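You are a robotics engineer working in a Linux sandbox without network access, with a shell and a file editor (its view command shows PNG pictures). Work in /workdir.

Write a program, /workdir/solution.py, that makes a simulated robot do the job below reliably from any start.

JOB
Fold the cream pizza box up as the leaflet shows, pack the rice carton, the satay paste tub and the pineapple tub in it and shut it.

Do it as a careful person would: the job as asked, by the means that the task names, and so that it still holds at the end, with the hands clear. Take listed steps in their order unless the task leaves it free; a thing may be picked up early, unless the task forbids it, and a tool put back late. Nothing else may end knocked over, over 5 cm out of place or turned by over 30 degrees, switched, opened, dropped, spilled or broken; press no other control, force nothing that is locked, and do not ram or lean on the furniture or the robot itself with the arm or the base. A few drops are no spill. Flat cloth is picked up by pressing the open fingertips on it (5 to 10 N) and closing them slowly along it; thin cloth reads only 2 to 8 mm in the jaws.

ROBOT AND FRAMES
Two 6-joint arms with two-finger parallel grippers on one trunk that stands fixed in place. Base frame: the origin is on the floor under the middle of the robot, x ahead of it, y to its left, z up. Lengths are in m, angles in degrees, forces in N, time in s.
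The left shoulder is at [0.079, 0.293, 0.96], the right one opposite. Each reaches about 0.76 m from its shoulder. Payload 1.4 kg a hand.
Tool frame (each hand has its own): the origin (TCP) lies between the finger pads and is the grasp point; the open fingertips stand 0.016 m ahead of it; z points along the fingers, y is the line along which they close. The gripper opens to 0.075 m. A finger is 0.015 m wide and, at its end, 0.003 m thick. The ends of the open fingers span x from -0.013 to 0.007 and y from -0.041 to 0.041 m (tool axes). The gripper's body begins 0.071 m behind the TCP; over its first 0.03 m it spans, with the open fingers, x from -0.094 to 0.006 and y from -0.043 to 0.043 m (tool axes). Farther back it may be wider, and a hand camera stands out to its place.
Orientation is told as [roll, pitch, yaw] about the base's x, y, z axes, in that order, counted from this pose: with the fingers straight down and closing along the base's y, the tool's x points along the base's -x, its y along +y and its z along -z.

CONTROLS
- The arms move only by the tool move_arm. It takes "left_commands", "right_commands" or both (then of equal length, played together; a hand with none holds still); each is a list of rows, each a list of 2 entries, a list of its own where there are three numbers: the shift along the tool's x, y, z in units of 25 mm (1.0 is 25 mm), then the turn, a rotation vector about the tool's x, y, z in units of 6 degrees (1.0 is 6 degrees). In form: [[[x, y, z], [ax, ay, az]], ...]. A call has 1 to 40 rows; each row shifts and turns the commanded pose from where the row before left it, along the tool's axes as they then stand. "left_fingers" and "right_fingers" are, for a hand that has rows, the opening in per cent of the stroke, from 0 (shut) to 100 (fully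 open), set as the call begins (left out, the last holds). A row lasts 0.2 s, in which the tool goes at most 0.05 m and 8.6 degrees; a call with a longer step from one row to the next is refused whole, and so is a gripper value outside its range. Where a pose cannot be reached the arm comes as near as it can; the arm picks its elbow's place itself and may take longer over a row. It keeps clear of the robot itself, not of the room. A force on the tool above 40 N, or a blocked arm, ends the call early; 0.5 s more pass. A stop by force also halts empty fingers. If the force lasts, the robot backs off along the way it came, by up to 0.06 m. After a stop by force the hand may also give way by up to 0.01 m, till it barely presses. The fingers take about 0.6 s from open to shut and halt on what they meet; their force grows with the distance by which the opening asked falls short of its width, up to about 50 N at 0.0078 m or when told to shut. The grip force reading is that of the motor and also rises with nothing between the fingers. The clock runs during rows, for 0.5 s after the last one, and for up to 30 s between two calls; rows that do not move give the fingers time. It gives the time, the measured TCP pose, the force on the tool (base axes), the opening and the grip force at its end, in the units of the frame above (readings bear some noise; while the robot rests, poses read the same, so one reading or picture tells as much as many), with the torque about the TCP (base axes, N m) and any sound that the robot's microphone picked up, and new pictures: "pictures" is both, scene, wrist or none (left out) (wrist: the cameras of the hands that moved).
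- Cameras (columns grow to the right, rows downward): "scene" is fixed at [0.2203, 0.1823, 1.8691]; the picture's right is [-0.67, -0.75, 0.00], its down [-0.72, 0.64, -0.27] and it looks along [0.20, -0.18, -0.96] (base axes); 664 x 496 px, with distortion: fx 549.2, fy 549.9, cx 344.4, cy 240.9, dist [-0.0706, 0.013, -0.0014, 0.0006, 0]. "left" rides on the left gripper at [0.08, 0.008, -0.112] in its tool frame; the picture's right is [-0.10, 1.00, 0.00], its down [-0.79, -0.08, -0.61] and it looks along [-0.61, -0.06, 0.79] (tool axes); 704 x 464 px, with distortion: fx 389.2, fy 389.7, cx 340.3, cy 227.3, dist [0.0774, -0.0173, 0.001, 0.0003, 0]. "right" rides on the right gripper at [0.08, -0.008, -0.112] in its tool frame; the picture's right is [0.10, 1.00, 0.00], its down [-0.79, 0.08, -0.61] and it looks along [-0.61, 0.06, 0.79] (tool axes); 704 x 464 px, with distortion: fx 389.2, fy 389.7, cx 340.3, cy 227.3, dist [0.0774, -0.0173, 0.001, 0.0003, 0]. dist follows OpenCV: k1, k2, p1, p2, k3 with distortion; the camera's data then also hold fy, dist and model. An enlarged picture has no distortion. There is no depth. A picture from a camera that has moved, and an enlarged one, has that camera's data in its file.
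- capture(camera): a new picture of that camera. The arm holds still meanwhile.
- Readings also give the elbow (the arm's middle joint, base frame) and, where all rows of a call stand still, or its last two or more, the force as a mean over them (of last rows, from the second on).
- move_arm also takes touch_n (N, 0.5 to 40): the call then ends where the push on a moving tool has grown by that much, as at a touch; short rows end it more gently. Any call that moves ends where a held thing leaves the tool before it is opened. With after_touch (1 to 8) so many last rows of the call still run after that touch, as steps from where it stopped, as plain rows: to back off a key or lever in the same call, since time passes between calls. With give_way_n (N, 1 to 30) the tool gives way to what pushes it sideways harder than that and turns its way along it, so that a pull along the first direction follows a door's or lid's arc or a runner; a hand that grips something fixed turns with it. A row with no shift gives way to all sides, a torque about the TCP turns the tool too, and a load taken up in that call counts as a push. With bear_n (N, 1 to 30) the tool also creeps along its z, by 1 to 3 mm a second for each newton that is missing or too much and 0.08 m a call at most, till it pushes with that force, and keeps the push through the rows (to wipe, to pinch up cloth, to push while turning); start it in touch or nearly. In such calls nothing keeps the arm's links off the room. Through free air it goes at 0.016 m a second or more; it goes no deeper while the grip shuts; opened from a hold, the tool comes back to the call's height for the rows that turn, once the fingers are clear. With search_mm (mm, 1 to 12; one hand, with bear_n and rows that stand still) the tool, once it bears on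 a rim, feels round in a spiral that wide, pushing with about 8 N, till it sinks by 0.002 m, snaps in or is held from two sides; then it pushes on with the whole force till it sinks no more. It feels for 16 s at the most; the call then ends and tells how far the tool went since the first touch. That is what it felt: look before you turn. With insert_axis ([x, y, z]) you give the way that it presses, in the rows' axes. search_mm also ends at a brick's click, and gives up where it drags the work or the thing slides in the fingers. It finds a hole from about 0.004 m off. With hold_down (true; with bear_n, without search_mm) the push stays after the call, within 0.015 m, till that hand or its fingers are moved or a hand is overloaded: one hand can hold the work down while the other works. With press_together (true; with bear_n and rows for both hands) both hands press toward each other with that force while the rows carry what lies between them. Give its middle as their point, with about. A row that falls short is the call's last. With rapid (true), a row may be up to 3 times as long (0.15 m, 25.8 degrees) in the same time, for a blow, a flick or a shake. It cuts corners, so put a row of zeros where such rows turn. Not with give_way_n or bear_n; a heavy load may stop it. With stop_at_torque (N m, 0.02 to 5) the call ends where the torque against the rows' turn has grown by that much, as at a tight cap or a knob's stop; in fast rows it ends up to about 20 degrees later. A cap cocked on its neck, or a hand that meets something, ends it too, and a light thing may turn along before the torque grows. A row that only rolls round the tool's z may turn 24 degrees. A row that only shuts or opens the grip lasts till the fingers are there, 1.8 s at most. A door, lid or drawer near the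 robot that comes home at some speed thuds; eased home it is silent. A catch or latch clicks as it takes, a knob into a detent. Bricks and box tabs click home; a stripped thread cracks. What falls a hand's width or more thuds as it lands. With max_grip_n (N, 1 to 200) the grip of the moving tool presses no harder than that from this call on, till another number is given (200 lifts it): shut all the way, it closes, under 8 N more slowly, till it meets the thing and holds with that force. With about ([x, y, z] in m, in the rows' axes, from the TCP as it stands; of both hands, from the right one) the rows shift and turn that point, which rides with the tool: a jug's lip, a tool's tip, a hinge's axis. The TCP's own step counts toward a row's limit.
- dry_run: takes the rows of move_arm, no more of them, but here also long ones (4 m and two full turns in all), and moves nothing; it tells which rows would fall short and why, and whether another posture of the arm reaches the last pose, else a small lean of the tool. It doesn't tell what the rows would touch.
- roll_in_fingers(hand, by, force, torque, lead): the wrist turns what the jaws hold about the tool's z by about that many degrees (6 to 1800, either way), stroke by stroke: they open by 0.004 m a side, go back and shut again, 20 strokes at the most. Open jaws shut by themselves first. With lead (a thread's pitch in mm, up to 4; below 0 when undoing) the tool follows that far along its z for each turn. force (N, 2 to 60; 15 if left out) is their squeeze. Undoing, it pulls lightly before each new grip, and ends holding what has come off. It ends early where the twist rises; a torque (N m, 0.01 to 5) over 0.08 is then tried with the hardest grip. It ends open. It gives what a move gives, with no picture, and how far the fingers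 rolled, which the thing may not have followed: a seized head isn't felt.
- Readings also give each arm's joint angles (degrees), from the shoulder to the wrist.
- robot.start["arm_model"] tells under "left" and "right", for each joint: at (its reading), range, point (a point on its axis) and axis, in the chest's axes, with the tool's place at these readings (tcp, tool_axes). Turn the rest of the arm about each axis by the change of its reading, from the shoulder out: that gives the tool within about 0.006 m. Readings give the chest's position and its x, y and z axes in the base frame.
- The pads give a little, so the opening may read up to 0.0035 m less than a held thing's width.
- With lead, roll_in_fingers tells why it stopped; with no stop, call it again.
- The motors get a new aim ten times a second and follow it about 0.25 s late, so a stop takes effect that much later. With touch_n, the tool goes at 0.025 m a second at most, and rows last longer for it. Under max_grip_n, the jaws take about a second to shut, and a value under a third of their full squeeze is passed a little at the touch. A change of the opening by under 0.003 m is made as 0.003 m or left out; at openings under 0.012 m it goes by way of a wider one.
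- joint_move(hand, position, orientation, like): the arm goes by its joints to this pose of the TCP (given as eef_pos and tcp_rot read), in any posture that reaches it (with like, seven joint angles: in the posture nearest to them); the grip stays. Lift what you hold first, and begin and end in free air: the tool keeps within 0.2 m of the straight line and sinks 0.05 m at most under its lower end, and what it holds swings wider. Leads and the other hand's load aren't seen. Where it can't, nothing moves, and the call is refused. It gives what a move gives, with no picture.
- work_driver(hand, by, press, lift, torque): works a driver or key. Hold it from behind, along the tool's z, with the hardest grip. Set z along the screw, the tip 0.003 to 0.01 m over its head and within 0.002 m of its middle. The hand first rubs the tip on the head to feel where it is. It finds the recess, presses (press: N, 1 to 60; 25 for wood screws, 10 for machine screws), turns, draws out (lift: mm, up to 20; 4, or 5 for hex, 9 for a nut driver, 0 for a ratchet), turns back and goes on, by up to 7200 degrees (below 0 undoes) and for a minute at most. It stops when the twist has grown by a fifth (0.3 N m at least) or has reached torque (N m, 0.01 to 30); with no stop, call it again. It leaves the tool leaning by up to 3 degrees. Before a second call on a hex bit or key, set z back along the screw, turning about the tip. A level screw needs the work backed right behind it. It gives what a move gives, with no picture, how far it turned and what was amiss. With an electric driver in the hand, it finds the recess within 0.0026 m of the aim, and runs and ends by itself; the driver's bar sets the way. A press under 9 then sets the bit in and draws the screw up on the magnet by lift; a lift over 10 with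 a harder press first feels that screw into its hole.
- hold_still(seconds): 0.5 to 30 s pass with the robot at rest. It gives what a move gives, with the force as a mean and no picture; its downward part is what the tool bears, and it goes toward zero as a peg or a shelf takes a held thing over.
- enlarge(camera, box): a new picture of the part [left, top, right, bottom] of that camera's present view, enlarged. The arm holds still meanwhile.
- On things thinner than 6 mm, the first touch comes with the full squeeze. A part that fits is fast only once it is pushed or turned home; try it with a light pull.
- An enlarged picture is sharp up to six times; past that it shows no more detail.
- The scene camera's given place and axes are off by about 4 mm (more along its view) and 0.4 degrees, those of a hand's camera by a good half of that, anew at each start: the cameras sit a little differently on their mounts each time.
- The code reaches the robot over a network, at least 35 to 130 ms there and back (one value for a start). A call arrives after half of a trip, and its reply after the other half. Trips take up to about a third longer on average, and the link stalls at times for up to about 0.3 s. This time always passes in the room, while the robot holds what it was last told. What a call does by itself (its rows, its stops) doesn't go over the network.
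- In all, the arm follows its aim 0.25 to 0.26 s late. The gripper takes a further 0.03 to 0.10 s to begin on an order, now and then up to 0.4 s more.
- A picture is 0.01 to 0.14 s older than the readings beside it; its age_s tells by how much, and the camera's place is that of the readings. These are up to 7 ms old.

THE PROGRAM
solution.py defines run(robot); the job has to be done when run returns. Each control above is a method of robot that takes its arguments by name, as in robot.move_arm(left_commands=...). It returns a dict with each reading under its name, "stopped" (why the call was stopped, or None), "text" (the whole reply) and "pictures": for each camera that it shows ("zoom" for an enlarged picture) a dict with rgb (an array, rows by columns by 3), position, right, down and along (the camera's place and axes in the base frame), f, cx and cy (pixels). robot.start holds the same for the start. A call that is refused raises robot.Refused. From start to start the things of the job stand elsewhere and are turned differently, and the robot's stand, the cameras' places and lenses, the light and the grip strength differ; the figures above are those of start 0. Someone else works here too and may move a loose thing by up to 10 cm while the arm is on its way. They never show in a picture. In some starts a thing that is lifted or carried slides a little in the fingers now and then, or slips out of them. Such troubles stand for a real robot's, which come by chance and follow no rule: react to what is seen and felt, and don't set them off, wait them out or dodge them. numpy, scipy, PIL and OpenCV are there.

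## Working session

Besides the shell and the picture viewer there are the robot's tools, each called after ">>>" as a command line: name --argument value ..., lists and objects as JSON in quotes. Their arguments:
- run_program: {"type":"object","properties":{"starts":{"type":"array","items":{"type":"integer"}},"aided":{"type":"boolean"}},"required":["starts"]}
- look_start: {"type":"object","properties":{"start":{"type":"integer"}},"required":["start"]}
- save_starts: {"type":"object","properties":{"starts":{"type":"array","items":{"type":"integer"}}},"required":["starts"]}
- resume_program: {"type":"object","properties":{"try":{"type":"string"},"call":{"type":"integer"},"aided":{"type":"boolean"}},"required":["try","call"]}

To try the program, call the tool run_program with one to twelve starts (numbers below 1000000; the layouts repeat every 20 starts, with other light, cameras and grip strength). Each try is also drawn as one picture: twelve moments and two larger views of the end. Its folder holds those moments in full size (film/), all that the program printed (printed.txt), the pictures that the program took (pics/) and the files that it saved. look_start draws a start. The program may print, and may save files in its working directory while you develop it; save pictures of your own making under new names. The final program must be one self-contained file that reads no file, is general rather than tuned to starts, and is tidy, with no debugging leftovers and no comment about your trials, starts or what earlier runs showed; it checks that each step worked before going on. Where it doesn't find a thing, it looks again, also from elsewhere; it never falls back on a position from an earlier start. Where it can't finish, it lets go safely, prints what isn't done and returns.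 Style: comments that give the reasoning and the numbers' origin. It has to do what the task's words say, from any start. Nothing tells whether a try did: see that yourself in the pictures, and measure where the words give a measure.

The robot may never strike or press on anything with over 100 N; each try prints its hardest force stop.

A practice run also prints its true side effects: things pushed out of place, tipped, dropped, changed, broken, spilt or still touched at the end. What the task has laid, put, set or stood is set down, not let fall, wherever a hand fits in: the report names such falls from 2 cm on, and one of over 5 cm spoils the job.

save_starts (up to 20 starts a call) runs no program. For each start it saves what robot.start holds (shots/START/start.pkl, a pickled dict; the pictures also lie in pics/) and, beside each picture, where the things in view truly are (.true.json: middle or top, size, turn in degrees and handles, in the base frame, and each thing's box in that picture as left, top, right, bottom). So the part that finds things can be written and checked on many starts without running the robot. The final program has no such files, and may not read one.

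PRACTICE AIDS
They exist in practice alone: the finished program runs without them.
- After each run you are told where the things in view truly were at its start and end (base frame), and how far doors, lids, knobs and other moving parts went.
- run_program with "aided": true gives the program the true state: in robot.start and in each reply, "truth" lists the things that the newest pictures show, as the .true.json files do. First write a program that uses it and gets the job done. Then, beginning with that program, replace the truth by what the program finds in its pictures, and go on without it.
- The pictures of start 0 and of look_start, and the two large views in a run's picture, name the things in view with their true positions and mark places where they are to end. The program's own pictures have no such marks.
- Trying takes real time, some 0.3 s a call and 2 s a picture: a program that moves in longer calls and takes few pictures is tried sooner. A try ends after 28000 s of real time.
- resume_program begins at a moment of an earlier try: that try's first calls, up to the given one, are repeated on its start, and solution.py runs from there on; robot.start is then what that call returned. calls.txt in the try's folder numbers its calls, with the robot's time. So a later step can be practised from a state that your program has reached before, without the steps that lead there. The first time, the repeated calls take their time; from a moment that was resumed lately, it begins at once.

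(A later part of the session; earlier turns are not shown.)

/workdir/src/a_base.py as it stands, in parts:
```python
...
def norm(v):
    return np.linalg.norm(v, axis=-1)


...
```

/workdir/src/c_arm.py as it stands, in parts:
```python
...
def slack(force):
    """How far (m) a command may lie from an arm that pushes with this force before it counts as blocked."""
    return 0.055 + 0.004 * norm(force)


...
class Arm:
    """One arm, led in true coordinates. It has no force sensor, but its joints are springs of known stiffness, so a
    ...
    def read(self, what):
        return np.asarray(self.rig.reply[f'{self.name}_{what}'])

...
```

```bash
cd /workdir; grep -n "slack(" src/*.py; grep -n "def torques" -A16 src/a_base.py; grep -n "def pull" -A8 src/a_base.py; grep -n "STIFFNESS" src/*.py | head; cat /tmp/fk_b.txt | cut -c1-400 | tail -4; cat dev/fake.py | head -120
```

```text
src/c_arm.py:15:def slack(force):
src/c_arm.py:152:                while norm(self.order(aim)[0] - self.read('eef_pos')) > slack(most) - 0.01 and norm(self.trim) > 0.5:
src/i_ways.py:63:        unused = (slack(forces[i]) - offset).min(1)     # friction may ask for another 20 to 30 mm
219:    def torques(self, force, tip):
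220-        """Joint torques with which the tool point tip pushes with this force."""
221-        force = force + 0 * self.p
222-        wrench = np.concatenate([force, np.cross(apply(self.R, tip), force)], -1)
223-        return apply(np.swapaxes(self.J, -1, -2), wrench)
224-
225-    def pull(self, force, tip):
226-        """How far the joints' commands must lie beyond this posture for that push."""
227-        return np.degrees(self.torques(force, tip) / STIFFNESS)
228-
229-    def capsules(self, gap):
230-        """End points of the capsules that stand for the arm, shape (..., capsule, 2, 3)."""
231-        origins = np.stack([o for o, _, _ in self.links], -2)[..., CAPSULE_LINK, :]
232-        frames = np.stack([axes(z, x) for _, z, x in self.links], -3)[..., CAPSULE_LINK, :, :]
233-        ends = (CAPSULE_ENDS + (CAPSULE_JAW * gap / 2)[:, None, None] * Y) * [1, self.side, 1]
234-        return (ends @ np.swapaxes(frames, -1, -2) + origins[..., None, :]).astype(np.float32)
235-
225:    def pull(self, force, tip):
226-        """How far the joints' commands must lie beyond this posture for that push."""
227-        return np.degrees(self.torques(force, tip) / STIFFNESS)
228-
229-    def capsules(self, gap):
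230-        """End points of the capsules that stand for the arm, shape (..., capsule, 2, 3)."""
231-        origins = np.stack([o for o, _, _ in self.links], -2)[..., CAPSULE_LINK, :]
232-        frames = np.stack([axes(z, x) for _, z, x in self.links], -3)[..., CAPSULE_LINK, :, :]
233-        ends = (CAPSULE_ENDS + (CAPSULE_JAW * gap / 2)[:, None, None] * Y) * [1, self.side, 1]
src/a_base.py:163:STIFFNESS = A([80, 80, 80, 10, 10, 10.])    # N m/rad by which each joint pulls toward its command
src/a_base.py:227:        return np.degrees(self.torques(force, tip) / STIFFNESS)
src/c_arm.py:142:        push = norm(np.linalg.solve(J / STIFFNESS @ J.T, J @ np.radians(beyond)))
== 19 ok sim 965 cpu 49 calls 525 pics 96
get_bearings t=49 cpu=1;slide [390, 105, -4, 0];lay_out t=118 cpu=2;fold_tray t=632 cpu=22;carry [390, 55, 9, 0];carry [390, 30, 55, 10];wing+ -> 88 cost 1.1 grip (25, 0);carry [390, 55, 35, 10];wing- -> 88 cost 1.2 grip (25, 0);carry [390, 55, 9, 0];fold_lid t=832 cpu=17;fetch [390, 55, 9, 0];fill t=906 cpu=4;close t=965 cpu=2
== 4 ok sim 1001 cpu 52 calls 528 pics 96
get_bearings t=53 cpu=2;slide [370, 130, -4, 0];lay_out t=113 cpu=2;! folding the side+: no clear way for the right arm @fold_tray;! folding the side+: no clear way for the right arm @fold_tray;fold_tray t=664 cpu=25;carry [380, 55, 9, 0];carry [390, 55, 55, 10];wing+ -> 88 cost 1.1 grip (25, 0);carry [390, 55, 35, 10];wing- -> 88 cost 1.2 grip (25, 0);carry [390, 55, 9, 0];fold_lid t=878 cpu=18;f
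# offline harness: perfect kinematics, looks return the expected angles
exec(open('/workdir/dev/V.py').read()); exec(open('/workdir/dev/lay.py').read())
import inspect,traceback
class Fake:
    class Refused(Exception): pass
    def __init__(s,n):
        s.start=pickle.load(open(f'/workdir/shots/{n}/start.pkl','rb')); s.r=dict(s.start); s.t=0; s.calls=0; s.pics=0; s.worst=1; s.notes=[]
        s.pose={h:(A(s.r[h+'_eef_pos']),Rotation.from_euler('xyz',s.r[h+'_tcp_rot'],degrees=True).as_matrix()@DOWN) for h in SIDE}
    def rep(s,dt):
        s.t+=dt+.1; s.calls+=1; s.r=dict(s.r,t=s.t,text='',stopped=None)
        for h,(p,R) in s.pose.items():
            s.r[h+'_eef_pos']=p; s.r[h+'_tcp_rot']=Rotation.from_matrix(R@DOWN).as_euler('xyz',degrees=True)
        return s.r
    def move_arm(s,**k):
        n=0; P={}
        for h in SIDE:
            rows=k.get(h+'_commands'); P[h]=[s.pose[h]]
            if rows:
                n=len(rows); assert 0<n<=40
                for a,b in rows:
                    assert norm(A(a))*.025<=.05 and norm(A(b))*6<=8.6,(a,b)
                    p,R=s.pose[h]; s.pose[h]=(p+R@A(a)*.025,R@turn(A(b)*6)); P[h].append(s.pose[h])
                if h+'_fingers' in k: s.r[h+'_finger_gap']=k[h+'_fingers']*STROKE/100
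        C={}
        for h in SIDE:
            q,m=ik(Foot(SIDE[h]),A([p for p,R in P[h]]),A([R for p,R in P[h]])); C[h]=Posture(Foot(SIDE[h]),q).capsules(s.r[h+'_finger_gap'])
            if m.min()<-1.8: s.notes.append(f'{where()} {h} margin {m.min():.1f}')
            if body_gap(C[h]).min()<-.002: s.notes.append(f'{where()} {h} trunk {body_gap(C[h]).min():.3f}')
        g=arms_gap(C['left'],C['right']).min()
        if g<0: s.notes.append(f'{where()} arms {g:.3f}')
        return s.rep(.2*n+.5)
    def joint_move(s,hand,position,orientation,like): return s.rep(1)
    def hold_still(s,seconds): return s.rep(seconds)
def where(): return '/'.join(f.function for f in inspect.stack()[::-1] if '/src/' in f.filename and f.function not in ('<lambda>','insist','bend_to','_play','move'))
class Dummy: pass
def take(self,arm=None,of=None):
    v=Dummy(); self.rig.robot.pics+=1; self.rig.robot.t+=.1
    v.camera=carried(self.mounts[arm],(np.zeros(3),np.eye(3)),arm.read_pose()) if arm else self.scene
    return v
Bench.take=take
def calibrate(self,count,rough):
    rim=np.vstack([self.box.at(name, flat[~crease]) for name, (flat, _, crease) in EDGES.items()])
    for arm in self.arms:
        self.rest(arm.other); self.tour(arm,rim,count)
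Bench.calibrate=calibrate
def find_blank(self): self.box=Box(Frame(*BLANK[self.n]))
Bench.find_blank=find_blank
def set_room(room,n):
    e,a,b=LAY[n]; a,b=A(a),A(b); d=a-b; T=truth0(n)
    room.edge=Frame(e,0,0); room.leaflet=Frame(*(a+b)/2,np.degrees(np.arctan2(-d[0],d[1]))); room.board=Frame(*BOARD[n])
    for it,y in zip(room.items,(1,-1,0)):
        t=T.get(it.name)
        if t: it.frame=Frame(*t['centre'][:2],t['yaw'])
        else: it.frame=None
    known=[(it,y) for it,y in zip(room.items,(1,-1,0)) if it.frame and y]
    sg=np.sign(room.board.local(known[0][0].frame.origin)[1])*known[0][1] if known else 1
    for it,y in zip(room.items,(1,-1,0)):
        if not it.frame: it.frame=Frame(*room.board.at(0,86*y*sg,0)[:2],BOARD[n][2])
def find_room(self,views): set_room(self.room,self.n)
Bench.find_room=find_room
Bench.spot=lambda self,item,*a: True
agreement=lambda *a: 1
def track(self,views,box,doubts):
    for s in '+-':
        if any('wing'+s in d for d in doubts):
            fr=[f for f in inspect.stack() if f.function=='fold_wing'][0].frame.f_locals; box=box.bent({'wing'+s:88 if abs(fr['way'].aims[-1].R[:,2]@box.placed('lid')[0][:,0])>.3 else 57}); LOG.append(f'   wing{s} -> {box["wing"+s]} cost {fr["way"].cost:.1f} grip {self.grip}')
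    return box
Bench.track=track
Bench.confirm=lambda self,*a,**k: None
_grip=Arm.grip
def grip(self,opening,*a,**k):
    g=_grip(self,opening,*a,**k); f=inspect.stack()[1]
    if opening==0:
        g={'take_tray':.01,'pinch_card':.002,'pack':.05,'seat_inner_wall':.009}.get(f.function,g); self.rig.robot.r[self.name+'_finger_gap']=g
        if f.function=='seat_inner_wall': self.rig.clicks+=2
    return g
Arm.grip=grip
Arm.settle=lambda self,*a,**k: self.move(self.aim)
def lead(self,aims,*a,**k):
    for aim in aims: self.move(aim,step=.02); self.rig.robot.t+=.8
    return 0
Arm.lead=lead
_read=Arm.read
Arm.read=lambda self,what: np.zeros(3) if what=='ft_force' else _read(self,what)
VERB=int(os.environ.get('VERB',0))
def timed(name):
    f=globals()[name]
    def g(bench,*a,**k):
        t=time.process_time(); t0=bench.rig.robot.t
        try: return f(bench,*a,**k)
        finally:
            if VERB or name in ('slide','carry','fetch'): LOG.append(f'{name} {(bench.box.frame.place*[1000,1000,1,1]).round().astype(int).tolist()}')
    globals()[name]=g
for nm in 'slide tip_blank raise_side fold_ear rock_tray curl_front lock_front take_tray raise_lid fold_wing fold_flap carry fetch pack shut'.split(): timed(nm)
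_print=print
def print(*a): LOG.append('   ! '+' '.join(map(str,a))+' @'+where())
def trial(n,first=0):
    global LOG,B; LOG=[]; r=Fake(n); B=b=Bench(r); b.n=n; t=time.process_time(); res='ok'
    try:
        for st in STAGES:
            t1=time.process_time(); st(b); LOG.append(f'  {st.__name__} t={r.t:.0f} cpu={time.process_time()-t1:.0f}')
    except Exception as e:
        res=f'FAIL {st.__name__} {type(e).__name__} {e}'
        if not isinstance(e,(Setback,GiveUp)) or VERB: LOG.append(traceback.format_exc()[-350:])
    _print(f'== {n} {res} sim {r.t:.0f} cpu {time.process_time()-t:.0f} calls {r.calls} pics {r.pics}'); _print(';'.join(x.strip() for x in LOG+['   # '+x for x in r.notes[:8]]),flush=True)
if __name__=='__main__' and len(sys.argv)>1:
    for n in sys.argv[1:]: trial(int(n))
```

```bash
cd /workdir; python3 - <<'E'
import re
p='src/c_arm.py'; s=open(p).read()
s=s.replace('''def slack(force):
    """How far (m) a command may lie from an arm that pushes with this force before it counts as blocked."""
    return 0.055 + 0.004 * norm(force)''','''def slack(push):
    """How far (m) a command may lie from an arm that pushes so hard (N) before the arm counts as blocked."""
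    return 0.055 + 0.004 * push''')
open(p,'w').write(s)
p='src/i_ways.py'; s=open(p).read()
s=s.replace('slack(forces[i])','slack(norm(forces[i]))')
open(p,'w').write(s)
p='dev/fake.py'; s=open(p).read()
s=s.replace("Arm.lead=lead\n","if not os.environ.get('LEAD'): Arm.lead=lead\n")
open(p,'w').write(s)
E
sed -n 40,75p src/i_ways.py; (LEAD=1 timeout 400 python3 dev/fake.py 0 | cut -c1-600) & (timeout 400 python3 dev/fake.py 6 | cut -c1-600); wait
```

```text
    It begins at enter from the first point, and ends at leave[1] from point number leave[0]. card: points of the
    box that the hand has to keep clear of, except within spare of the tip. but: an item that it may touch.
    """

    def __init__(self, arm, room, R, tip, points, forces, cost, opening=0.0, enter=0.03 * UP, leave=(0, 0.03 * UP),
                 card=NO_LOAD, spare=0.0, clear=0.003, but=None):
        shape = len(R), points.shape[-2], 3
        rows = np.r_[0, :shape[1], leave[0]]
        R = np.broadcast_to(R if R.ndim == 4 else R[:, None], shape + (3,))[:, rows]
        tip, points, forces = (np.broadcast_to(v, shape)[:, rows] for v in (tip[..., None, :], points, forces))
        points[:, 0] += enter
        points[:, -1] += leave[1]
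        forces[:, [0, -1]] = 0
        p = points - apply(R, tip)
        q, margin = ik(arm.foot, p, R)
        low = (p[..., 2:] + R[..., 2, :] @ HAND_CORNERS.T).min((1, 2)) - TABLE
        i = np.flatnonzero((margin.min(1) > 5) & (low > 0.012))
        posture = Posture(arm.foot, q[i])
        pull = posture.pull(forces[i], tip[i])
        pushed = arm.as_read(q[i]) + pull
        margin = np.minimum(margin[i], np.minimum(pushed - Q_MIN, Q_MAX - pushed).min(-1) + 3).min(1)
        offset = norm(apply(posture.J[..., :3, :], np.radians(pull)))
        unused = (slack(norm(forces[i])) - offset).min(1)     # friction may ask for another 20 to 30 mm
        bodies = np.stack([posture.capsules(opening), Posture(arm.told, pushed).capsules(opening)], 1)
        tight = body_gap(bodies).min((1, 2))
        cost = (cost + np.zeros(len(p)))[i] + 0.3 * np.maximum(15 - margin, 0) + 30 * offset.max(1) + \
            100 * np.maximum(0.03 - unused, 0) + 250 * np.maximum(0.015 - tight, 0) + \
            sum(3 * (abs(q[i, 1] - old).max(1) < 15) for old in arm.shunned)
        k = np.flatnonzero((margin > 5) & (unused > 0) & (tight > 0.003))
        k = k[np.argsort(cost[k])][:1200]
        k = k[(room.gap(beads(bodies[k, 0]), but) - BEAD_RADIUS).min((1, 2)) > 0.004]
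        for part in np.array_split(card[np.argsort(-card[:, 2])], len(card) // 150 + 1):
            for j in range(1, shape[1] + 1):
                at = i[k], j
                k = k[hand_gap(p[at], R[at], opening, part, tip[at], spare) > clear]
== 0 ok sim 1045 cpu 52 calls 630 pics 99
get_bearings t=45 cpu=1;slide [440, 180, -4, 0];lay_out t=116 cpu=2;slide [430, 168, 3, 0];fold_tray t=697 cpu=27;carry [410, 68, 9, 0];carry [410, 42, 55, 10];wing+ -> 88 cost 1.1 grip (25, 0);carry [410, 42, 35, 10];wing- -> 88 cost 1.2 grip (25, 0);carry [410, 68, 9, 0];fold_lid t=922 cpu=16;fill t=987 cpu=4;close t=1045 cpu=2
== 6 ok sim 1099 cpu 69 calls 592 pics 117
get_bearings t=44 cpu=1;slide [330, 243, 28, 0];slide [350, 243, -4, 0];lay_out t=126 cpu=3;slide [330, 243, -11, 0];slide [370, 243, 3, 0];fold_tray t=691 cpu=32;carry [380, 130, 65, 20];wing+ -> 57 cost 1.5 grip (32, -15);carry [390, 130, 75, 10];wing+ -> 88 cost 4.3 grip (32, -15);carry [380, 130, 65, 20];wing- -> 57 cost 1.5 grip (32, -15);carry [380, 143, 65, 10];wing- -> 88 cost 2.1 grip (32, -15);carry [380, 180, 0, 0];carry [380, 143, 9, 0];fold_lid t=976 cpu=27;fill t=1045 cpu=4;close t=1099 cpu=2
```

```bash
cd /workdir; dev/mk film=curl_front; rm -rf bak/src_099; cp -r src bak/src_099
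```

```text
3006 lines
```

>>> run_program --starts '[0,1,5,6,2,3,8,9]' --aided true

```text
start 0: the program ran to its end; ended at 1254 s after 954 calls; force stops 0; side effects: none; picture: runs/099_start0/film.png
truly, at the start (base frame, m): cream pizza box middle [0.525, 0.201, 0.742], turned 5.0 degrees; rice carton middle [0.539, -0.101, 0.764], turned -34.0 degrees; cream pizza box inside top [0.525, 0.203, 0.743], turned 5.0 degrees; satay paste tub middle [0.441, -0.244, 0.765], turned -34.0 degrees; pineapple tub middle [0.489, -0.174, 0.765], turned -34.0 degrees; cream pizza box left side middle [0.422, 0.191, 0.742], turned to -0.0 degrees (shut 90.0, open 0.0); cream pizza box left front ear middle [0.432, 0.08, 0.742], turned to 0.0 degrees (shut 90.0, open 0.0); cream pizza box left back ear middle [0.412, 0.3, 0.742], turned to -0.0 degrees (shut 90.0, open 0.0); cream pizza box front wall middle [0.535, 0.092, 0.742], turned to -0.0 degrees (shut 90.0, open 0.0); cream pizza box back wall middle [0.515, 0.31, 0.742], turned to -0.0 degrees (shut 90.0, open 0.0); cream pizza box wall top middle [0.538, 0.066, 0.742], turned to 0.0 degrees (shut 90.0, open 0.0); cream pizza box left lid wing middle [0.411, 0.408, 0.741], turned to 0.0 degrees (shut 90.0, open 0.0); cream pizza box inner wall middle [0.54, 0.041, 0.742], turned to 0.0 degrees (shut 90.0, open 0.0); cream pizza box lid middle [0.506, 0.413, 0.741], turned to 0.0 degrees (shut 90.0, open 0.0); cream pizza box right side middle [0.629, 0.211, 0.742], turned to -0.0 degrees (shut 90.0, open 0.0); cream pizza box right front ear middle [0.639, 0.099, 0.742], turned to 0.0 degrees (shut 90.0, open 0.0)
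truly, at the end (base frame, m): cream pizza box middle [0.431, 0.178, 0.741], turned 10.0 degrees; rice carton middle [0.539, -0.101, 0.764], turned -34.0 degrees; cream pizza box inside top [0.431, 0.179, 0.743], turned 10.0 degrees; satay paste tub middle [0.441, -0.244, 0.765], turned -34.0 degrees; pineapple tub middle [0.489, -0.174, 0.765], turned -34.0 degrees; cream pizza box inner wall middle [0.452, 0.065, 0.791], turned to 70.5 degrees (shut 90.0, open 0.0); cream pizza box wall top middle [0.454, 0.054, 0.77], turned to 20.0 degrees (shut 90.0, open 0.0); cream pizza box left front ear middle [0.394, 0.087, 0.764], turned to 91.5 degrees (shut 90.0, open 0.0); cream pizza box front wall middle [0.45, 0.074, 0.754], turned to 34.5 degrees (shut 90.0, open 0.0); cream pizza box left back ear middle [0.362, 0.25, 0.764], turned to 89.4 degrees (shut 90.0, open 0.0); cream pizza box left lid wing middle [0.3, 0.374, 0.75], turned to 0.8 degrees (shut 90.0, open 0.0); cream pizza box lid middle [0.394, 0.387, 0.75], turned to -0.8 degrees (shut 90.0, open 0.0); cream pizza box back wall middle [0.412, 0.285, 0.743], turned to 4.4 degrees (shut 90.0, open 0.0); cream pizza box right front ear middle [0.502, 0.103, 0.768], turned to 83.4 degrees (shut 90.0, open 0.0); cream pizza box right back ear middle [0.475, 0.271, 0.767], turned to 88.8 degrees (shut 90.0, open 0.0); cream pizza box left side middle [0.351, 0.163, 0.764], turned to 90.3 degrees (shut 90.0, open 0.0)
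truly, parts that move: cream pizza box left side turns from 90 (shut) to 0 (open) degrees: -0 at the start, -0 to 160.8 on the way, 90.3 at the end; cream pizza box left front ear turns from 90 (shut) to 0 (open) degrees: 0 at the start, -78.6 to 172 on the way, 91.5 at the end; cream pizza box left back ear turns from 90 (shut) to 0 (open) degrees: -0 at the start, -78.5 to 154.2 on the way, 89.4 at the end; cream pizza box front wall turns from 90 (shut) to 0 (open) degrees: -0 at the start, -2.5 to 99.5 on the way, 34.5 at the end; cream pizza box back wall turns from 90 (shut) to 0 (open) degrees: -0 at the start, -0.1 to 23.2 on the way, 4.4 at the end; cream pizza box wall top turns from 90 (shut) to 0 (open) degrees: 0 at the start, -1.4 to 98.8 on the way, 20 at the end; cream pizza box left lid wing turns from 90 (shut) to 0 (open) degrees: 0 at the start, 0 to 1.4 on the way, 0.8 at the end; cream pizza box inner wall turns from 90 (shut) to 0 (open) degrees: 0 at the start, 0 to 119.4 on the way, 70.5 at the end

start 1: the program ran to its end; ended at 1319 s after 923 calls; force stops 0; side effects: none; picture: runs/099_start1/film.png
truly, at the start (base frame, m): cream pizza box middle [0.347, 0.187, 0.742], turned 35.0 degrees; rice carton middle [0.445, -0.191, 0.764], turned -127.0 degrees; cream pizza box inside top [0.346, 0.188, 0.743], turned 35.0 degrees; satay paste tub middle [0.308, -0.086, 0.765], turned -127.0 degrees; pineapple tub middle [0.375, -0.138, 0.765], turned -127.0 degrees; rice kit board middle [0.375, -0.138, 0.744], turned -127.0 degrees; cream pizza box left side middle [0.261, 0.128, 0.742], turned to -0.0 degrees (shut 90.0, open 0.0); cream pizza box left back ear middle [0.2, 0.218, 0.742], turned to -0.0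 degrees (shut 90.0, open 0.0); cream pizza box back wall middle [0.285, 0.277, 0.742], turned to -0.0 degrees (shut 90.0, open 0.0); cream pizza box left front ear middle [0.325, 0.036, 0.742], turned to 0.0 degrees (shut 90.0, open 0.0); cream pizza box front wall middle [0.409, 0.097, 0.742], turned to -0.0 degrees (shut 90.0, open 0.0); cream pizza box wall top middle [0.424, 0.076, 0.742], turned to 0.0 degrees (shut 90.0, open 0.0); cream pizza box right side middle [0.433, 0.246, 0.742], turned to -0.0 degrees (shut 90.0, open 0.0); cream pizza box inner wall middle [0.438, 0.055, 0.742], turned to 0.0 degrees (shut 90.0, open 0.0); cream pizza box right back ear middle [0.371, 0.336, 0.742], turned to -0.0 degrees (shut 90.0, open 0.0); cream pizza box right front ear middle [0.496, 0.154, 0.742], turned to -0.0 degrees (shut 90.0, open 0.0)
truly, at the end (base frame, m): cream pizza box middle [0.401, 0.105, 0.741], turned 8.0 degrees; cream pizza box inside top [0.401, 0.107, 0.743], turned 8.0 degrees; cream pizza box left back ear middle [0.334, 0.179, 0.764], turned to 89.8 degrees (shut 90.0, open 0.0); cream pizza box back wall middle [0.388, 0.192, 0.764], turned to 87.2 degrees (shut 90.0, open 0.0); rice kit board middle [0.375, -0.138, 0.744], turned -127.0 degrees; cream pizza box left lid wing middle [0.324, 0.098, 0.769], turned to 88.4 degrees (shut 90.0, open 0.0); cream pizza box lid middle [0.4, 0.112, 0.787], turned to 92.6 degrees (shut 90.0, open 0.0); cream pizza box left side middle [0.321, 0.093, 0.764], turned to 90.5 degrees (shut 90.0, open 0.0); cream pizza box right lid wing middle [0.477, 0.12, 0.769], turned to 88.3 degrees (shut 90.0, open 0.0); cream pizza box right side middle [0.482, 0.117, 0.764], turned to 89.5 degrees (shut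 90.0, open 0.0)
truly, parts that move: cream pizza box left side turns from 90 (shut) to 0 (open) degrees: -0 at the start, -0 to 160.7 on the way, 90.5 at the end; cream pizza box left back ear turns from 90 (shut) to 0 (open) degrees: -0 at the start, -78.2 to 157.2 on the way, 89.8 at the end; cream pizza box back wall turns from 90 (shut) to 0 (open) degrees: -0 at the start, -2.5 to 90.6 on the way, 87.2 at the end; cream pizza box left front ear turns from 90 (shut) to 0 (open) degrees: 0 at the start, -78.3 to 156.3 on the way, 89.6 at the end; cream pizza box front wall turns from 90 (shut) to 0 (open) degrees: -0 at the start, -8.9 to 91.4 on the way, 89.4 at the end; cream pizza box wall top turns from 90 (shut) to 0 (open) degrees: 0 at the start, 0 to 97.6 on the way, 83.7 at the end; cream pizza box right side turns from 90 (shut) to 0 (open) degrees: -0 at the start, -0 to 141 on the way, 89.5 at the end; cream pizza box inner wall turns from 90 (shut) to 0 (open) degrees: 0 at the start, 0 to 108.8 on the way, 95.3 at the end

start 5: the program ran to its end; ended at 1416 s after 974 calls; force stops 0; side effects: none; picture: runs/099_start5/film.png
truly, at the start (base frame, m): cream pizza box middle [0.455, 0.017, 0.742], turned 31.0 degrees; rice carton middle [0.569, -0.232, 0.764], turned -66.0 degrees; cream pizza box inside top [0.454, 0.018, 0.743], turned 31.0 degrees; satay paste tub middle [0.411, -0.302, 0.765], turned -66.0 degrees; pineapple tub middle [0.488, -0.268, 0.765], turned -66.0 degrees; cream pizza box left back ear middle [0.31, 0.057, 0.742], turned to -0.0 degrees (shut 90.0, open 0.0); cream pizza box left lid wing middle [0.264, 0.154, 0.741], turned to 0.0 degrees (shut 90.0, open 0.0); cream pizza box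 left side middle [0.366, -0.036, 0.742], turned to -0.0 degrees (shut 90.0, open 0.0); cream pizza box back wall middle [0.399, 0.111, 0.742], turned to -0.0 degrees (shut 90.0, open 0.0); cream pizza box lid middle [0.346, 0.2, 0.741], turned to 0.0 degrees (shut 90.0, open 0.0); cream pizza box left front ear middle [0.423, -0.132, 0.742], turned to -0.0 degrees (shut 90.0, open 0.0); rice kit board middle [0.488, -0.268, 0.744], turned -66.0 degrees; cream pizza box lid flap middle [0.295, 0.286, 0.741], turned to -0.0 degrees (shut 90.0, open 0.0); cream pizza box right back ear middle [0.489, 0.164, 0.742], turned to -0.0 degrees (shut 90.0, open 0.0); cream pizza box right lid wing middle [0.426, 0.251, 0.741], turned to 0.0 degrees (shut 90.0, open 0.0); cream pizza box front wall middle [0.511, -0.077, 0.742], turned to -0.0 degrees (shut 90.0, open 0.0)
truly, at the end (base frame, m): cream pizza box middle [0.4, 0.054, 0.741], turned 9.0 degrees; rice kit board middle [0.488, -0.268, 0.744], turned -66.0 degrees
truly, parts that move: cream pizza box left back ear turns from 90 (shut) to 0 (open) degrees: -0 at the start, -78.8 to 160.5 on the way, 90.5 at the end; cream pizza box left lid wing turns from 90 (shut) to 0 (open) degrees: 0 at the start, 0 to 162.9 on the way, 88.4 at the end; cream pizza box left side turns from 90 (shut) to 0 (open) degrees: -0 at the start, -0.1 to 161 on the way, 90.7 at the end; cream pizza box back wall turns from 90 (shut) to 0 (open) degrees: -0 at the start, -0 to 90.6 on the way, 87.3 at the end; cream pizza box lid turns from 90 (shut) to 0 (open) degrees: 0 at the start, -1.5 to 92.9 on the way, 92.9 at the end; cream pizza box left front ear turns from 90 (shut) to 0 (open) degrees: -0 at the start, -78.9 to 143.4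 on the way, 89.6 at the end; cream pizza box lid flap turns from 90 (shut) to 0 (open) degrees: -0 at the start, -20.3 to 133.3 on the way, 86.7 at the end; cream pizza box right back ear turns from 90 (shut) to 0 (open) degrees: -0 at the start, -29.2 to 153.2 on the way, 89.7 at the end
packing the pineapple tub: the pineapple tub is not between the fingers

start 6: the program ran to its end; ended at 1365 s after 989 calls; force stops 0; side effects: none; picture: runs/099_start6/film.png
truly, at the start (base frame, m): cream pizza box middle [0.266, 0.206, 0.742], turned 28.0 degrees; rice carton middle [0.287, -0.173, 0.764], turned 139.0 degrees; cream pizza box inside top [0.266, 0.207, 0.743], turned 28.0 degrees; satay paste tub middle [0.399, -0.042, 0.765], turned 139.0 degrees; pineapple tub middle [0.344, -0.106, 0.765], turned 139.0 degrees; cream pizza box right side middle [0.358, 0.255, 0.742], turned to -0.0 degrees (shut 90.0, open 0.0); cream pizza box right front ear middle [0.411, 0.156, 0.742], turned to 0.0 degrees (shut 90.0, open 0.0); cream pizza box front wall middle [0.318, 0.109, 0.742], turned to -0.0 degrees (shut 90.0, open 0.0); cream pizza box wall top middle [0.33, 0.086, 0.742], turned to 0.0 degrees (shut 90.0, open 0.0); cream pizza box inner wall middle [0.342, 0.064, 0.742], turned to 0.0 degrees (shut 90.0, open 0.0); cream pizza box right back ear middle [0.307, 0.35, 0.742], turned to -0.0 degrees (shut 90.0, open 0.0); cream pizza box back wall middle [0.215, 0.302, 0.742], turned to -0.0 degrees (shut 90.0, open 0.0); cream pizza box left side middle [0.175, 0.157, 0.742], turned to -0.0 degrees (shut 90.0, open 0.0); cream pizza box left front ear middle [0.227, 0.058, 0.742], turned to 0.0 degrees (shut 90.0, open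 0.0); pizza box leaflet middle [0.605, 0.032, 0.873], turned -88.0 degrees; cream pizza box right lid wing middle [0.248, 0.441, 0.741], turned to 0.0 degrees (shut 90.0, open 0.0)
truly, at the end (base frame, m): cream pizza box middle [0.372, 0.241, 0.741], turned 16.0 degrees; rice carton middle [0.287, -0.173, 0.764], turned 139.0 degrees; cream pizza box inside top [0.372, 0.243, 0.743], turned 16.0 degrees; satay paste tub middle [0.399, -0.042, 0.765], turned 139.0 degrees; pineapple tub middle [0.344, -0.106, 0.765], turned 139.0 degrees; cream pizza box left back ear middle [0.296, 0.305, 0.763], turned to 92.5 degrees (shut 90.0, open 0.0); cream pizza box inner wall middle [0.401, 0.141, 0.796], turned to 68.1 degrees (shut 90.0, open 0.0); cream pizza box wall top middle [0.405, 0.127, 0.778], turned to 20.7 degrees (shut 90.0, open 0.0); cream pizza box back wall middle [0.342, 0.346, 0.744], turned to 6.1 degrees (shut 90.0, open 0.0); cream pizza box left lid wing middle [0.222, 0.423, 0.754], turned to 0.8 degrees (shut 90.0, open 0.0); cream pizza box left side middle [0.294, 0.219, 0.764], turned to 91.1 degrees (shut 90.0, open 0.0); cream pizza box front wall middle [0.4, 0.143, 0.758], turned to 46.7 degrees (shut 90.0, open 0.0); cream pizza box lid middle [0.314, 0.446, 0.754], turned to -0.9 degrees (shut 90.0, open 0.0); cream pizza box left front ear middle [0.345, 0.147, 0.763], turned to 89.8 degrees (shut 90.0, open 0.0); cream pizza box right back ear middle [0.406, 0.337, 0.767], turned to 90.9 degrees (shut 90.0, open 0.0); cream pizza box right front ear middle [0.45, 0.173, 0.767], turned to 82.3 degrees (shut 90.0, open 0.0)
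truly, parts that move: cream pizza box right side turns from 90 (shut) to 0 (open) degrees: -0 at the start, -0 to 140.1 on the way, 83.8 at the end; cream pizza box right front ear turns from 90 (shut) to 0 (open) degrees: 0 at the start, -12.1 to 141 on the way, 82.3 at the end; cream pizza box front wall turns from 90 (shut) to 0 (open) degrees: -0 at the start, -9.7 to 91.4 on the way, 46.7 at the end; cream pizza box wall top turns from 90 (shut) to 0 (open) degrees: 0 at the start, 0 to 98.6 on the way, 20.7 at the end; cream pizza box inner wall turns from 90 (shut) to 0 (open) degrees: 0 at the start, 0 to 115.1 on the way, 68.1 at the end; cream pizza box right back ear turns from 90 (shut) to 0 (open) degrees: -0 at the start, -12.1 to 157 on the way, 90.9 at the end; cream pizza box back wall turns from 90 (shut) to 0 (open) degrees: -0 at the start, -0.2 to 28 on the way, 6.1 at the end; cream pizza box left side turns from 90 (shut) to 0 (open) degrees: -0 at the start, -0 to 160.8 on the way, 91.1 at the end
finding the blank and what lies round it: the hands do not see the blank where it was thought to be

start 2: the program ran to its end; ended at 1371 s after 972 calls; force stops 0; side effects: none; picture: runs/099_start2/film.png
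truly, at the start (base frame, m): cream pizza box middle [0.286, 0.045, 0.742], turned -3.0 degrees; rice carton middle [0.276, -0.221, 0.764], turned 89.0 degrees; cream pizza box inside top [0.286, 0.046, 0.743], turned -3.0 degrees; satay paste tub middle [0.449, -0.224, 0.765], turned 89.0 degrees; pineapple tub middle [0.364, -0.222, 0.765], turned 89.0 degrees; cream pizza box front wall middle [0.28, -0.064, 0.742], turned to -0.0 degrees (shut 90.0, open 0.0); cream pizza box wall top middle [0.279, -0.09, 0.742], turned to 0.0 degrees (shut 90.0, open 0.0); rice kit board middle [0.364, -0.222, 0.744], turned 89.0 degrees; cream pizza box left side middle [0.182, 0.05, 0.742], turned to -0.0 degrees (shut 90.0, open 0.0); cream pizza box inner wall middle [0.277, -0.116, 0.742], turned to 0.0 degrees (shut 90.0, open 0.0); cream pizza box left front ear middle [0.176, -0.061, 0.742], turned to -0.0 degrees (shut 90.0, open 0.0); cream pizza box right side middle [0.39, 0.039, 0.742], turned to -0.0 degrees (shut 90.0, open 0.0); cream pizza box right front ear middle [0.384, -0.073, 0.742], turned to -0.0 degrees (shut 90.0, open 0.0); cream pizza box back wall middle [0.292, 0.154, 0.742], turned to -0.0 degrees (shut 90.0, open 0.0); cream pizza box left back ear middle [0.189, 0.159, 0.742], turned to -0.0 degrees (shut 90.0, open 0.0); cream pizza box right back ear middle [0.396, 0.147, 0.742], turned to -0.0 degrees (shut 90.0, open 0.0)
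truly, at the end (base frame, m): cream pizza box middle [0.392, 0.062, 0.741], turned 7.0 degrees; cream pizza box inside top [0.391, 0.063, 0.743], turned 7.0 degrees; rice kit board middle [0.364, -0.222, 0.744], turned 89.0 degrees; cream pizza box left back ear middle [0.325, 0.137, 0.764], turned to 90.1 degrees (shut 90.0, open 0.0); cream pizza box back wall middle [0.38, 0.149, 0.764], turned to 87.3 degrees (shut 90.0, open 0.0); cream pizza box lid middle [0.391, 0.069, 0.786], turned to 93.2 degrees (shut 90.0, open 0.0); cream pizza box left lid wing middle [0.314, 0.056, 0.768], turned to 88.0 degrees (shut 90.0, open 0.0); cream pizza box left side middle [0.311, 0.051, 0.764], turned to 90.3 degrees (shut 90.0, open 0.0)
truly, parts that move: cream pizza box front wall turns from 90 (shut) to 0 (open) degrees: -0 at the start, -9.4 to 91.4 on the way, 89.5 at the end; cream pizza box wall top turns from 90 (shut) to 0 (open) degrees: 0 at the start, 0 to 97.1 on the way, 79.7 at the end; cream pizza box left side turns from 90 (shut) to 0 (open) degrees: -0 at the start, -0 to 160.9 on the way, 90.3 at the end; cream pizza box inner wall turns from 90 (shut) to 0 (open) degrees: 0 at the start, 0 to 110 on the way, 99.2 at the end; cream pizza box left front ear turns from 90 (shut) to 0 (open) degrees: -0 at the start, -78.7 to 154.2 on the way, 89.6 at the end; cream pizza box right side turns from 90 (shut) to 0 (open) degrees: -0 at the start, -0 to 138 on the way, 89.5 at the end; cream pizza box right front ear turns from 90 (shut) to 0 (open) degrees: -0 at the start, -7.5 to 159.8 on the way, 89.6 at the end; cream pizza box back wall turns from 90 (shut) to 0 (open) degrees: -0 at the start, -0.1 to 90.6 on the way, 87.3 at the end

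start 3: the program ran to its end; ended at 1142 s after 845 calls; force stops 0; side effects: none; picture: runs/099_start3/film.png
truly, at the start (base frame, m): cream pizza box middle [0.443, 0.187, 0.742], turned -1.0 degrees; rice carton middle [0.367, -0.111, 0.764], turned 86.0 degrees; cream pizza box inside top [0.443, 0.189, 0.743], turned -1.0 degrees; satay paste tub middle [0.54, -0.123, 0.765], turned 86.0 degrees; pineapple tub middle [0.455, -0.117, 0.765], turned 86.0 degrees; cream pizza box left side middle [0.339, 0.189, 0.742], turned to -0.0 degrees (shut 90.0, open 0.0); cream pizza box left front ear middle [0.337, 0.077, 0.742], turned to -0.0 degrees (shut 90.0, open 0.0); rice kit board middle [0.455, -0.117, 0.744], turned 86.0 degrees; cream pizza box front wall middle [0.441, 0.078, 0.742], turned to -0.0 degrees (shut 90.0, open 0.0); cream pizza box wall top middle [0.441, 0.052, 0.742], turned to 0.0 degrees (shut 90.0, open 0.0); cream pizza box left back ear middle [0.341, 0.298, 0.742], turned to -0.0 degrees (shut 90.0, open 0.0); cream pizza box inner wall middle [0.44, 0.026, 0.742], turned to 0.0 degrees (shut 90.0, open 0.0); cream pizza box back wall middle [0.445, 0.296, 0.742], turned to -0.0 degrees (shut 90.0, open 0.0); cream pizza box right side middle [0.547, 0.185, 0.742], turned to -0.0 degrees (shut 90.0, open 0.0); cream pizza box right front ear middle [0.545, 0.073, 0.742], turned to -0.0 degrees (shut 90.0, open 0.0); cream pizza box left lid wing middle [0.353, 0.405, 0.741], turned to 0.0 degrees (shut 90.0, open 0.0)
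truly, at the end (base frame, m): cream pizza box middle [0.395, 0.218, 0.741], turned 8.0 degrees; rice carton middle [0.367, -0.111, 0.764], turned 86.0 degrees; cream pizza box inside top [0.395, 0.22, 0.743], turned 8.0 degrees; satay paste tub middle [0.54, -0.123, 0.765], turned 86.0 degrees; pineapple tub middle [0.455, -0.117, 0.765], turned 86.0 degrees; cream pizza box inner wall middle [0.41, 0.118, 0.798], turned to 75.6 degrees (shut 90.0, open 0.0); cream pizza box wall top middle [0.412, 0.104, 0.78], turned to 10.0 degrees (shut 90.0, open 0.0); cream pizza box left back ear middle [0.328, 0.294, 0.763], turned to 88.0 degrees (shut 90.0, open 0.0); cream pizza box left front ear middle [0.355, 0.128, 0.763], turned to 89.0 degrees (shut 90.0, open 0.0); cream pizza box front wall middle [0.41, 0.119, 0.759], turned to 52.0 degrees (shut 90.0, open 0.0); cream pizza box back wall middle [0.379, 0.327, 0.742], turned to 1.2 degrees (shut 90.0, open 0.0); cream pizza box right back ear middle [0.44, 0.309, 0.766], turned to 91.3 degrees (shut 90.0, open 0.0); cream pizza box left side middle [0.315, 0.207, 0.764], turned to 92.0 degrees (shut 90.0, open 0.0); cream pizza box right front ear middle [0.462, 0.141, 0.766], turned to 83.5 degrees (shut 90.0, open 0.0); cream pizza box lid middle [0.364, 0.429, 0.743], turned to -0.9 degrees (shut 90.0, open 0.0); cream pizza box left lid wing middle [0.27, 0.419, 0.743], turned to 0.8 degrees (shut 90.0, open 0.0)
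truly, parts that move: cream pizza box left side turns from 90 (shut) to 0 (open) degrees: -0 at the start, -0 to 160.6 on the way, 92 at the end; cream pizza box left front ear turns from 90 (shut) to 0 (open) degrees: -0 at the start, -77.7 to 153.9 on the way, 89 at the end; cream pizza box front wall turns from 90 (shut) to 0 (open) degrees: -0 at the start, -8 to 91.4 on the way, 52 at the end; cream pizza box wall top turns from 90 (shut) to 0 (open) degrees: 0 at the start, -7.4 to 98.7 on the way, 10 at the end; cream pizza box left back ear turns from 90 (shut) to 0 (open) degrees: -0 at the start, -77.7 to 151.6 on the way, 88 at the end; cream pizza box inner wall turns from 90 (shut) to 0 (open) degrees: 0 at the start, 0 to 127.3 on the way, 75.6 at the end; cream pizza box back wall turns from 90 (shut) to 0 (open) degrees: -0 at the start, -0 to 16.4 on the way, 1.2 at the end; cream pizza box right side turns from 90 (shut) to 0 (open) degrees: -0 at the start, -0 to 140.7 on the way, 84.9 at the end
locking the front wall: stopped in row 2 (right hand): the held thing left the tool; the commanded pose is now the measured one

start 8: the program ran to its end; ended at 1050 s after 763 calls; force stops 0; side effects: none; picture: runs/099_start8/film.png
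truly, at the start (base frame, m): cream pizza box middle [0.403, 0.192, 0.742], turned 30.0 degrees; rice carton middle [0.385, -0.222, 0.764], turned 156.0 degrees; cream pizza box inside top [0.402, 0.193, 0.743], turned 30.0 degrees; satay paste tub middle [0.456, -0.064, 0.765], turned 156.0 degrees; pineapple tub middle [0.421, -0.142, 0.765], turned 156.0 degrees; cream pizza box left side middle [0.313, 0.139, 0.742], turned to -0.0 degrees (shut 90.0, open 0.0); cream pizza box left front ear middle [0.369, 0.043, 0.742], turned to -0.0 degrees (shut 90.0, open 0.0); cream pizza box left back ear middle [0.258, 0.233, 0.742], turned to -0.0 degrees (shut 90.0, open 0.0); cream pizza box front wall middle [0.458, 0.097, 0.742], turned to -0.0 degrees (shut 90.0, open 0.0); cream pizza box wall top middle [0.471, 0.075, 0.742], turned to 0.0 degrees (shut 90.0, open 0.0); cream pizza box back wall middle [0.348, 0.286, 0.742], turned to -0.0 degrees (shut 90.0, open 0.0); cream pizza box inner wall middle [0.484, 0.053, 0.742], turned to 0.0 degrees (shut 90.0, open 0.0); cream pizza box right side middle [0.493, 0.244, 0.742], turned to -0.0 degrees (shut 90.0, open 0.0); cream pizza box left lid wing middle [0.213, 0.331, 0.741], turned to 0.0 degrees (shut 90.0, open 0.0); cream pizza box right front ear middle [0.549, 0.147, 0.742], turned to -0.0 degrees (shut 90.0, open 0.0); cream pizza box right back ear middle [0.438, 0.338, 0.742], turned to -0.0 degrees (shut 90.0, open 0.0)
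truly, at the end (base frame, m): cream pizza box middle [0.387, 0.193, 0.741], turned 1.0 degrees; rice carton middle [0.385, -0.222, 0.764], turned 156.0 degrees; cream pizza box inside top [0.387, 0.195, 0.743], turned 1.0 degrees; satay paste tub middle [0.456, -0.064, 0.765], turned 156.0 degrees; pineapple tub middle [0.421, -0.142, 0.765], turned 156.0 degrees; cream pizza box left back ear middle [0.329, 0.275, 0.763], turned to 89.7 degrees (shut 90.0, open 0.0); cream pizza box left side middle [0.306, 0.191, 0.764], turned to 91.0 degrees (shut 90.0, open 0.0); cream pizza box inner wall middle [0.389, 0.071, 0.781], turned to 64.6 degrees (shut 90.0, open 0.0); cream pizza box back wall middle [0.385, 0.302, 0.743], turned to 4.4 degrees (shut 90.0, open 0.0); cream pizza box wall top middle [0.39, 0.062, 0.759], turned to 36.3 degrees (shut 90.0, open 0.0); cream pizza box right back ear middle [0.443, 0.277, 0.766], turned to 89.7 degrees (shut 90.0, open 0.0); cream pizza box right front ear middle [0.443, 0.111, 0.766], turned to 90.0 degrees (shut 90.0, open 0.0); cream pizza box left front ear middle [0.336, 0.106, 0.764], turned to 85.3 degrees (shut 90.0, open 0.0); cream pizza box front wall middle [0.389, 0.085, 0.749], turned to 18.4 degrees (shut 90.0, open 0.0); cream pizza box right side middle [0.47, 0.195, 0.764], turned to 85.3 degrees (shut 90.0, open 0.0); cream pizza box left lid wing middle [0.288, 0.407, 0.75], turned to 0.8 degrees (shut 90.0, open 0.0)
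truly, parts that move: cream pizza box left side turns from 90 (shut) to 0 (open) degrees: -0 at the start, -0 to 160.6 on the way, 91 at the end; cream pizza box left front ear turns from 90 (shut) to 0 (open) degrees: -0 at the start, -77.7 to 136.9 on the way, 85.3 at the end; cream pizza box left back ear turns from 90 (shut) to 0 (open) degrees: -0 at the start, -77.7 to 153.9 on the way, 89.7 at the end; cream pizza box front wall turns from 90 (shut) to 0 (open) degrees: -0 at the start, -0 to 93.8 on the way, 18.4 at the end; cream pizza box wall top turns from 90 (shut) to 0 (open) degrees: 0 at the start, 0 to 98.7 on the way, 36.3 at the end; cream pizza box back wall turns from 90 (shut) to 0 (open) degrees: -0 at the start, -0.1 to 24.2 on the way, 4.4 at the end; cream pizza box inner wall turns from 90 (shut) to 0 (open) degrees: 0 at the start, 0 to 109.6 on the way, 64.6 at the end; cream pizza box right side turns from 90 (shut) to 0 (open) degrees: -0 at the start, -0 to 144.4 on the way, 85.3 at the end

start 9: the program ran to its end; ended at 1146 s after 920 calls; force stops 0; side effects: none; picture: runs/099_start9/film.png
truly, at the start (base frame, m): cream pizza box middle [0.286, 0.176, 0.742], turned -17.0 degrees; rice carton middle [0.231, -0.244, 0.764], turned 132.0 degrees; cream pizza box inside top [0.287, 0.178, 0.743], turned -17.0 degrees; satay paste tub middle [0.359, -0.127, 0.765], turned 132.0 degrees; pineapple tub middle [0.296, -0.184, 0.765], turned 132.0 degrees; cream pizza box front wall middle [0.253, 0.072, 0.742], turned to -0.0 degrees (shut 90.0, open 0.0); cream pizza box right front ear middle [0.352, 0.038, 0.742], turned to -0.0 degrees (shut 90.0, open 0.0); cream pizza box wall top middle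 [0.246, 0.047, 0.742], turned to 0.0 degrees (shut 90.0, open 0.0); cream pizza box right side middle [0.385, 0.145, 0.742], turned to -0.0 degrees (shut 90.0, open 0.0); rice kit board middle [0.296, -0.184, 0.744], turned 132.0 degrees; cream pizza box inner wall middle [0.238, 0.023, 0.742], turned to 0.0 degrees (shut 90.0, open 0.0); cream pizza box left side middle [0.187, 0.207, 0.742], turned to -0.0 degrees (shut 90.0, open 0.0); cream pizza box right back ear middle [0.418, 0.249, 0.742], turned to -0.0 degrees (shut 90.0, open 0.0); cream pizza box back wall middle [0.319, 0.28, 0.742], turned to -0.0 degrees (shut 90.0, open 0.0); cream pizza box left back ear middle [0.219, 0.311, 0.742], turned to -0.0 degrees (shut 90.0, open 0.0); pizza box leaflet middle [0.642, 0.109, 0.873], turned -107.0 degrees
truly, at the end (base frame, m): cream pizza box middle [0.373, 0.173, 0.741], turned -3.0 degrees; rice carton middle [0.231, -0.244, 0.764], turned 132.0 degrees; cream pizza box inside top [0.373, 0.174, 0.743], turned -3.0 degrees; satay paste tub middle [0.359, -0.127, 0.765], turned 132.0 degrees; pineapple tub middle [0.296, -0.184, 0.765], turned 132.0 degrees; cream pizza box left back ear middle [0.318, 0.259, 0.767], turned to 89.4 degrees (shut 90.0, open 0.0); cream pizza box right back ear middle [0.436, 0.251, 0.767], turned to 92.3 degrees (shut 90.0, open 0.0); cream pizza box back wall middle [0.378, 0.282, 0.742], turned to 1.6 degrees (shut 90.0, open 0.0); cream pizza box inner wall middle [0.366, 0.057, 0.806], turned to 0.7 degrees (shut 90.0, open 0.0); cream pizza box left side middle [0.289, 0.177, 0.764], turned to 83.6 degrees (shut 90.0, open 0.0); cream pizza box right side middle [0.457, 0.168, 0.764], turned to 81.8 degrees (shut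 90.0, open 0.0); cream pizza box wall top middle [0.366, 0.058, 0.78], turned to 37.1 degrees (shut 90.0, open 0.0); cream pizza box left front ear middle [0.313, 0.094, 0.767], turned to 92.2 degrees (shut 90.0, open 0.0); cream pizza box lid middle [0.384, 0.386, 0.743], turned to -1.7 degrees (shut 90.0, open 0.0); cream pizza box front wall middle [0.367, 0.072, 0.759], turned to 51.1 degrees (shut 90.0, open 0.0); cream pizza box right front ear middle [0.425, 0.084, 0.768], turned to 84.8 degrees (shut 90.0, open 0.0)
truly, parts that move: cream pizza box front wall turns from 90 (shut) to 0 (open) degrees: -0 at the start, -7.9 to 95.1 on the way, 51.1 at the end; cream pizza box right front ear turns from 90 (shut) to 0 (open) degrees: -0 at the start, -9.8 to 145.5 on the way, 84.8 at the end; cream pizza box wall top turns from 90 (shut) to 0 (open) degrees: 0 at the start, 0 to 68.4 on the way, 37.1 at the end; cream pizza box right side turns from 90 (shut) to 0 (open) degrees: -0 at the start, -0 to 138.9 on the way, 81.8 at the end; cream pizza box inner wall turns from 90 (shut) to 0 (open) degrees: 0 at the start, 0 to 14.8 on the way, 0.7 at the end; cream pizza box left side turns from 90 (shut) to 0 (open) degrees: -0 at the start, -0 to 160.2 on the way, 83.6 at the end; cream pizza box right back ear turns from 90 (shut) to 0 (open) degrees: -0 at the start, -9.7 to 157.5 on the way, 92.3 at the end; cream pizza box back wall turns from 90 (shut) to 0 (open) degrees: -0 at the start, -0.1 to 17.4 on the way, 1.6 at the end
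```

```bash
cd /workdir; for s in 0 6 3 8 9 1 5 2; do echo "== $s"; grep -E '!!|END|GiveUp|Error' runs/099_start$s/log.txt | cut -c1-170; done
```

```text
== 0
    raise GiveUp(what)
<run_path>.GiveUp: locking the front wall
[954 1253] END real 1947 cpu 129 mem 346 true [ 0.429  0.182 10.492  0.   ] F34 T20 I70 B4 s-90 fe-92 be-89 s+82 fe+83 be+89
== 6
[41 88] !! finding the blank and what lies round it: the hands do not see the blank where it was thought to be
    raise GiveUp(what)
<run_path>.GiveUp: locking the front wall
[989 1364] END real 2046 cpu 164 mem 357 true [ 0.37   0.242 16.121  0.   ] F47 T21 I68 B6 s-91 fe-90 be-92 s+84 fe+82 be+91
== 3
[684 931] !! locking the front wall: stopped in row 2 (right hand): the held thing left the tool; the commanded pose is now the measured one
    raise GiveUp(what)
<run_path>.GiveUp: locking the front wall
[845 1142] END real 1774 cpu 126 mem 344 true [0.383 0.218 8.028 0.   ] F52 T10 I76 s-92 fe-89 be-88 s+85 fe+84 be+91
== 8
    raise GiveUp(what)
<run_path>.GiveUp: locking the front wall
[763 1049] END real 1646 cpu 110 mem 345 true [0.389 0.195 1.633 0.   ] F18 T36 I65 B4 s-91 fe-85 be-90 s+85 fe+90 be+90
== 9
    raise GiveUp(what)
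<run_path>.GiveUp: rolling the front wall over
[920 1145] END real 1817 cpu 125 mem 361 true [ 0.374  0.175 -2.795  0.   ] F51 T37 B2 L-2 s-84 fe-92 be-89 s+82 fe+85 be+92
== 1
[923 1319] END real 2066 cpu 147 mem 342 true [0.408 0.107 8.711 0.   ] F89 T84 I95 B87 L93 fl87 s-90 fe-90 be-90 w-88 s+90 fe+90 be+90 w+88
== 5
[884 1262] !! packing the pineapple tub: the pineapple tub is not between the fingers
[974 1416] END real 2127 cpu 165 mem 348 true [0.398 0.055 9.087 0.   ] F89 T84 I95 B87 L93 fl87 s-91 fe-90 be-90 w-88 s+90 fe+90 be+90 w+88
== 2
[972 1371] END real 2131 cpu 157 mem 354 true [0.389 0.063 7.334 0.   ] F90 T80 I99 B87 L93 fl86 s-90 fe-90 be-90 w-88 s+90 fe+90 be+90 w+88
```

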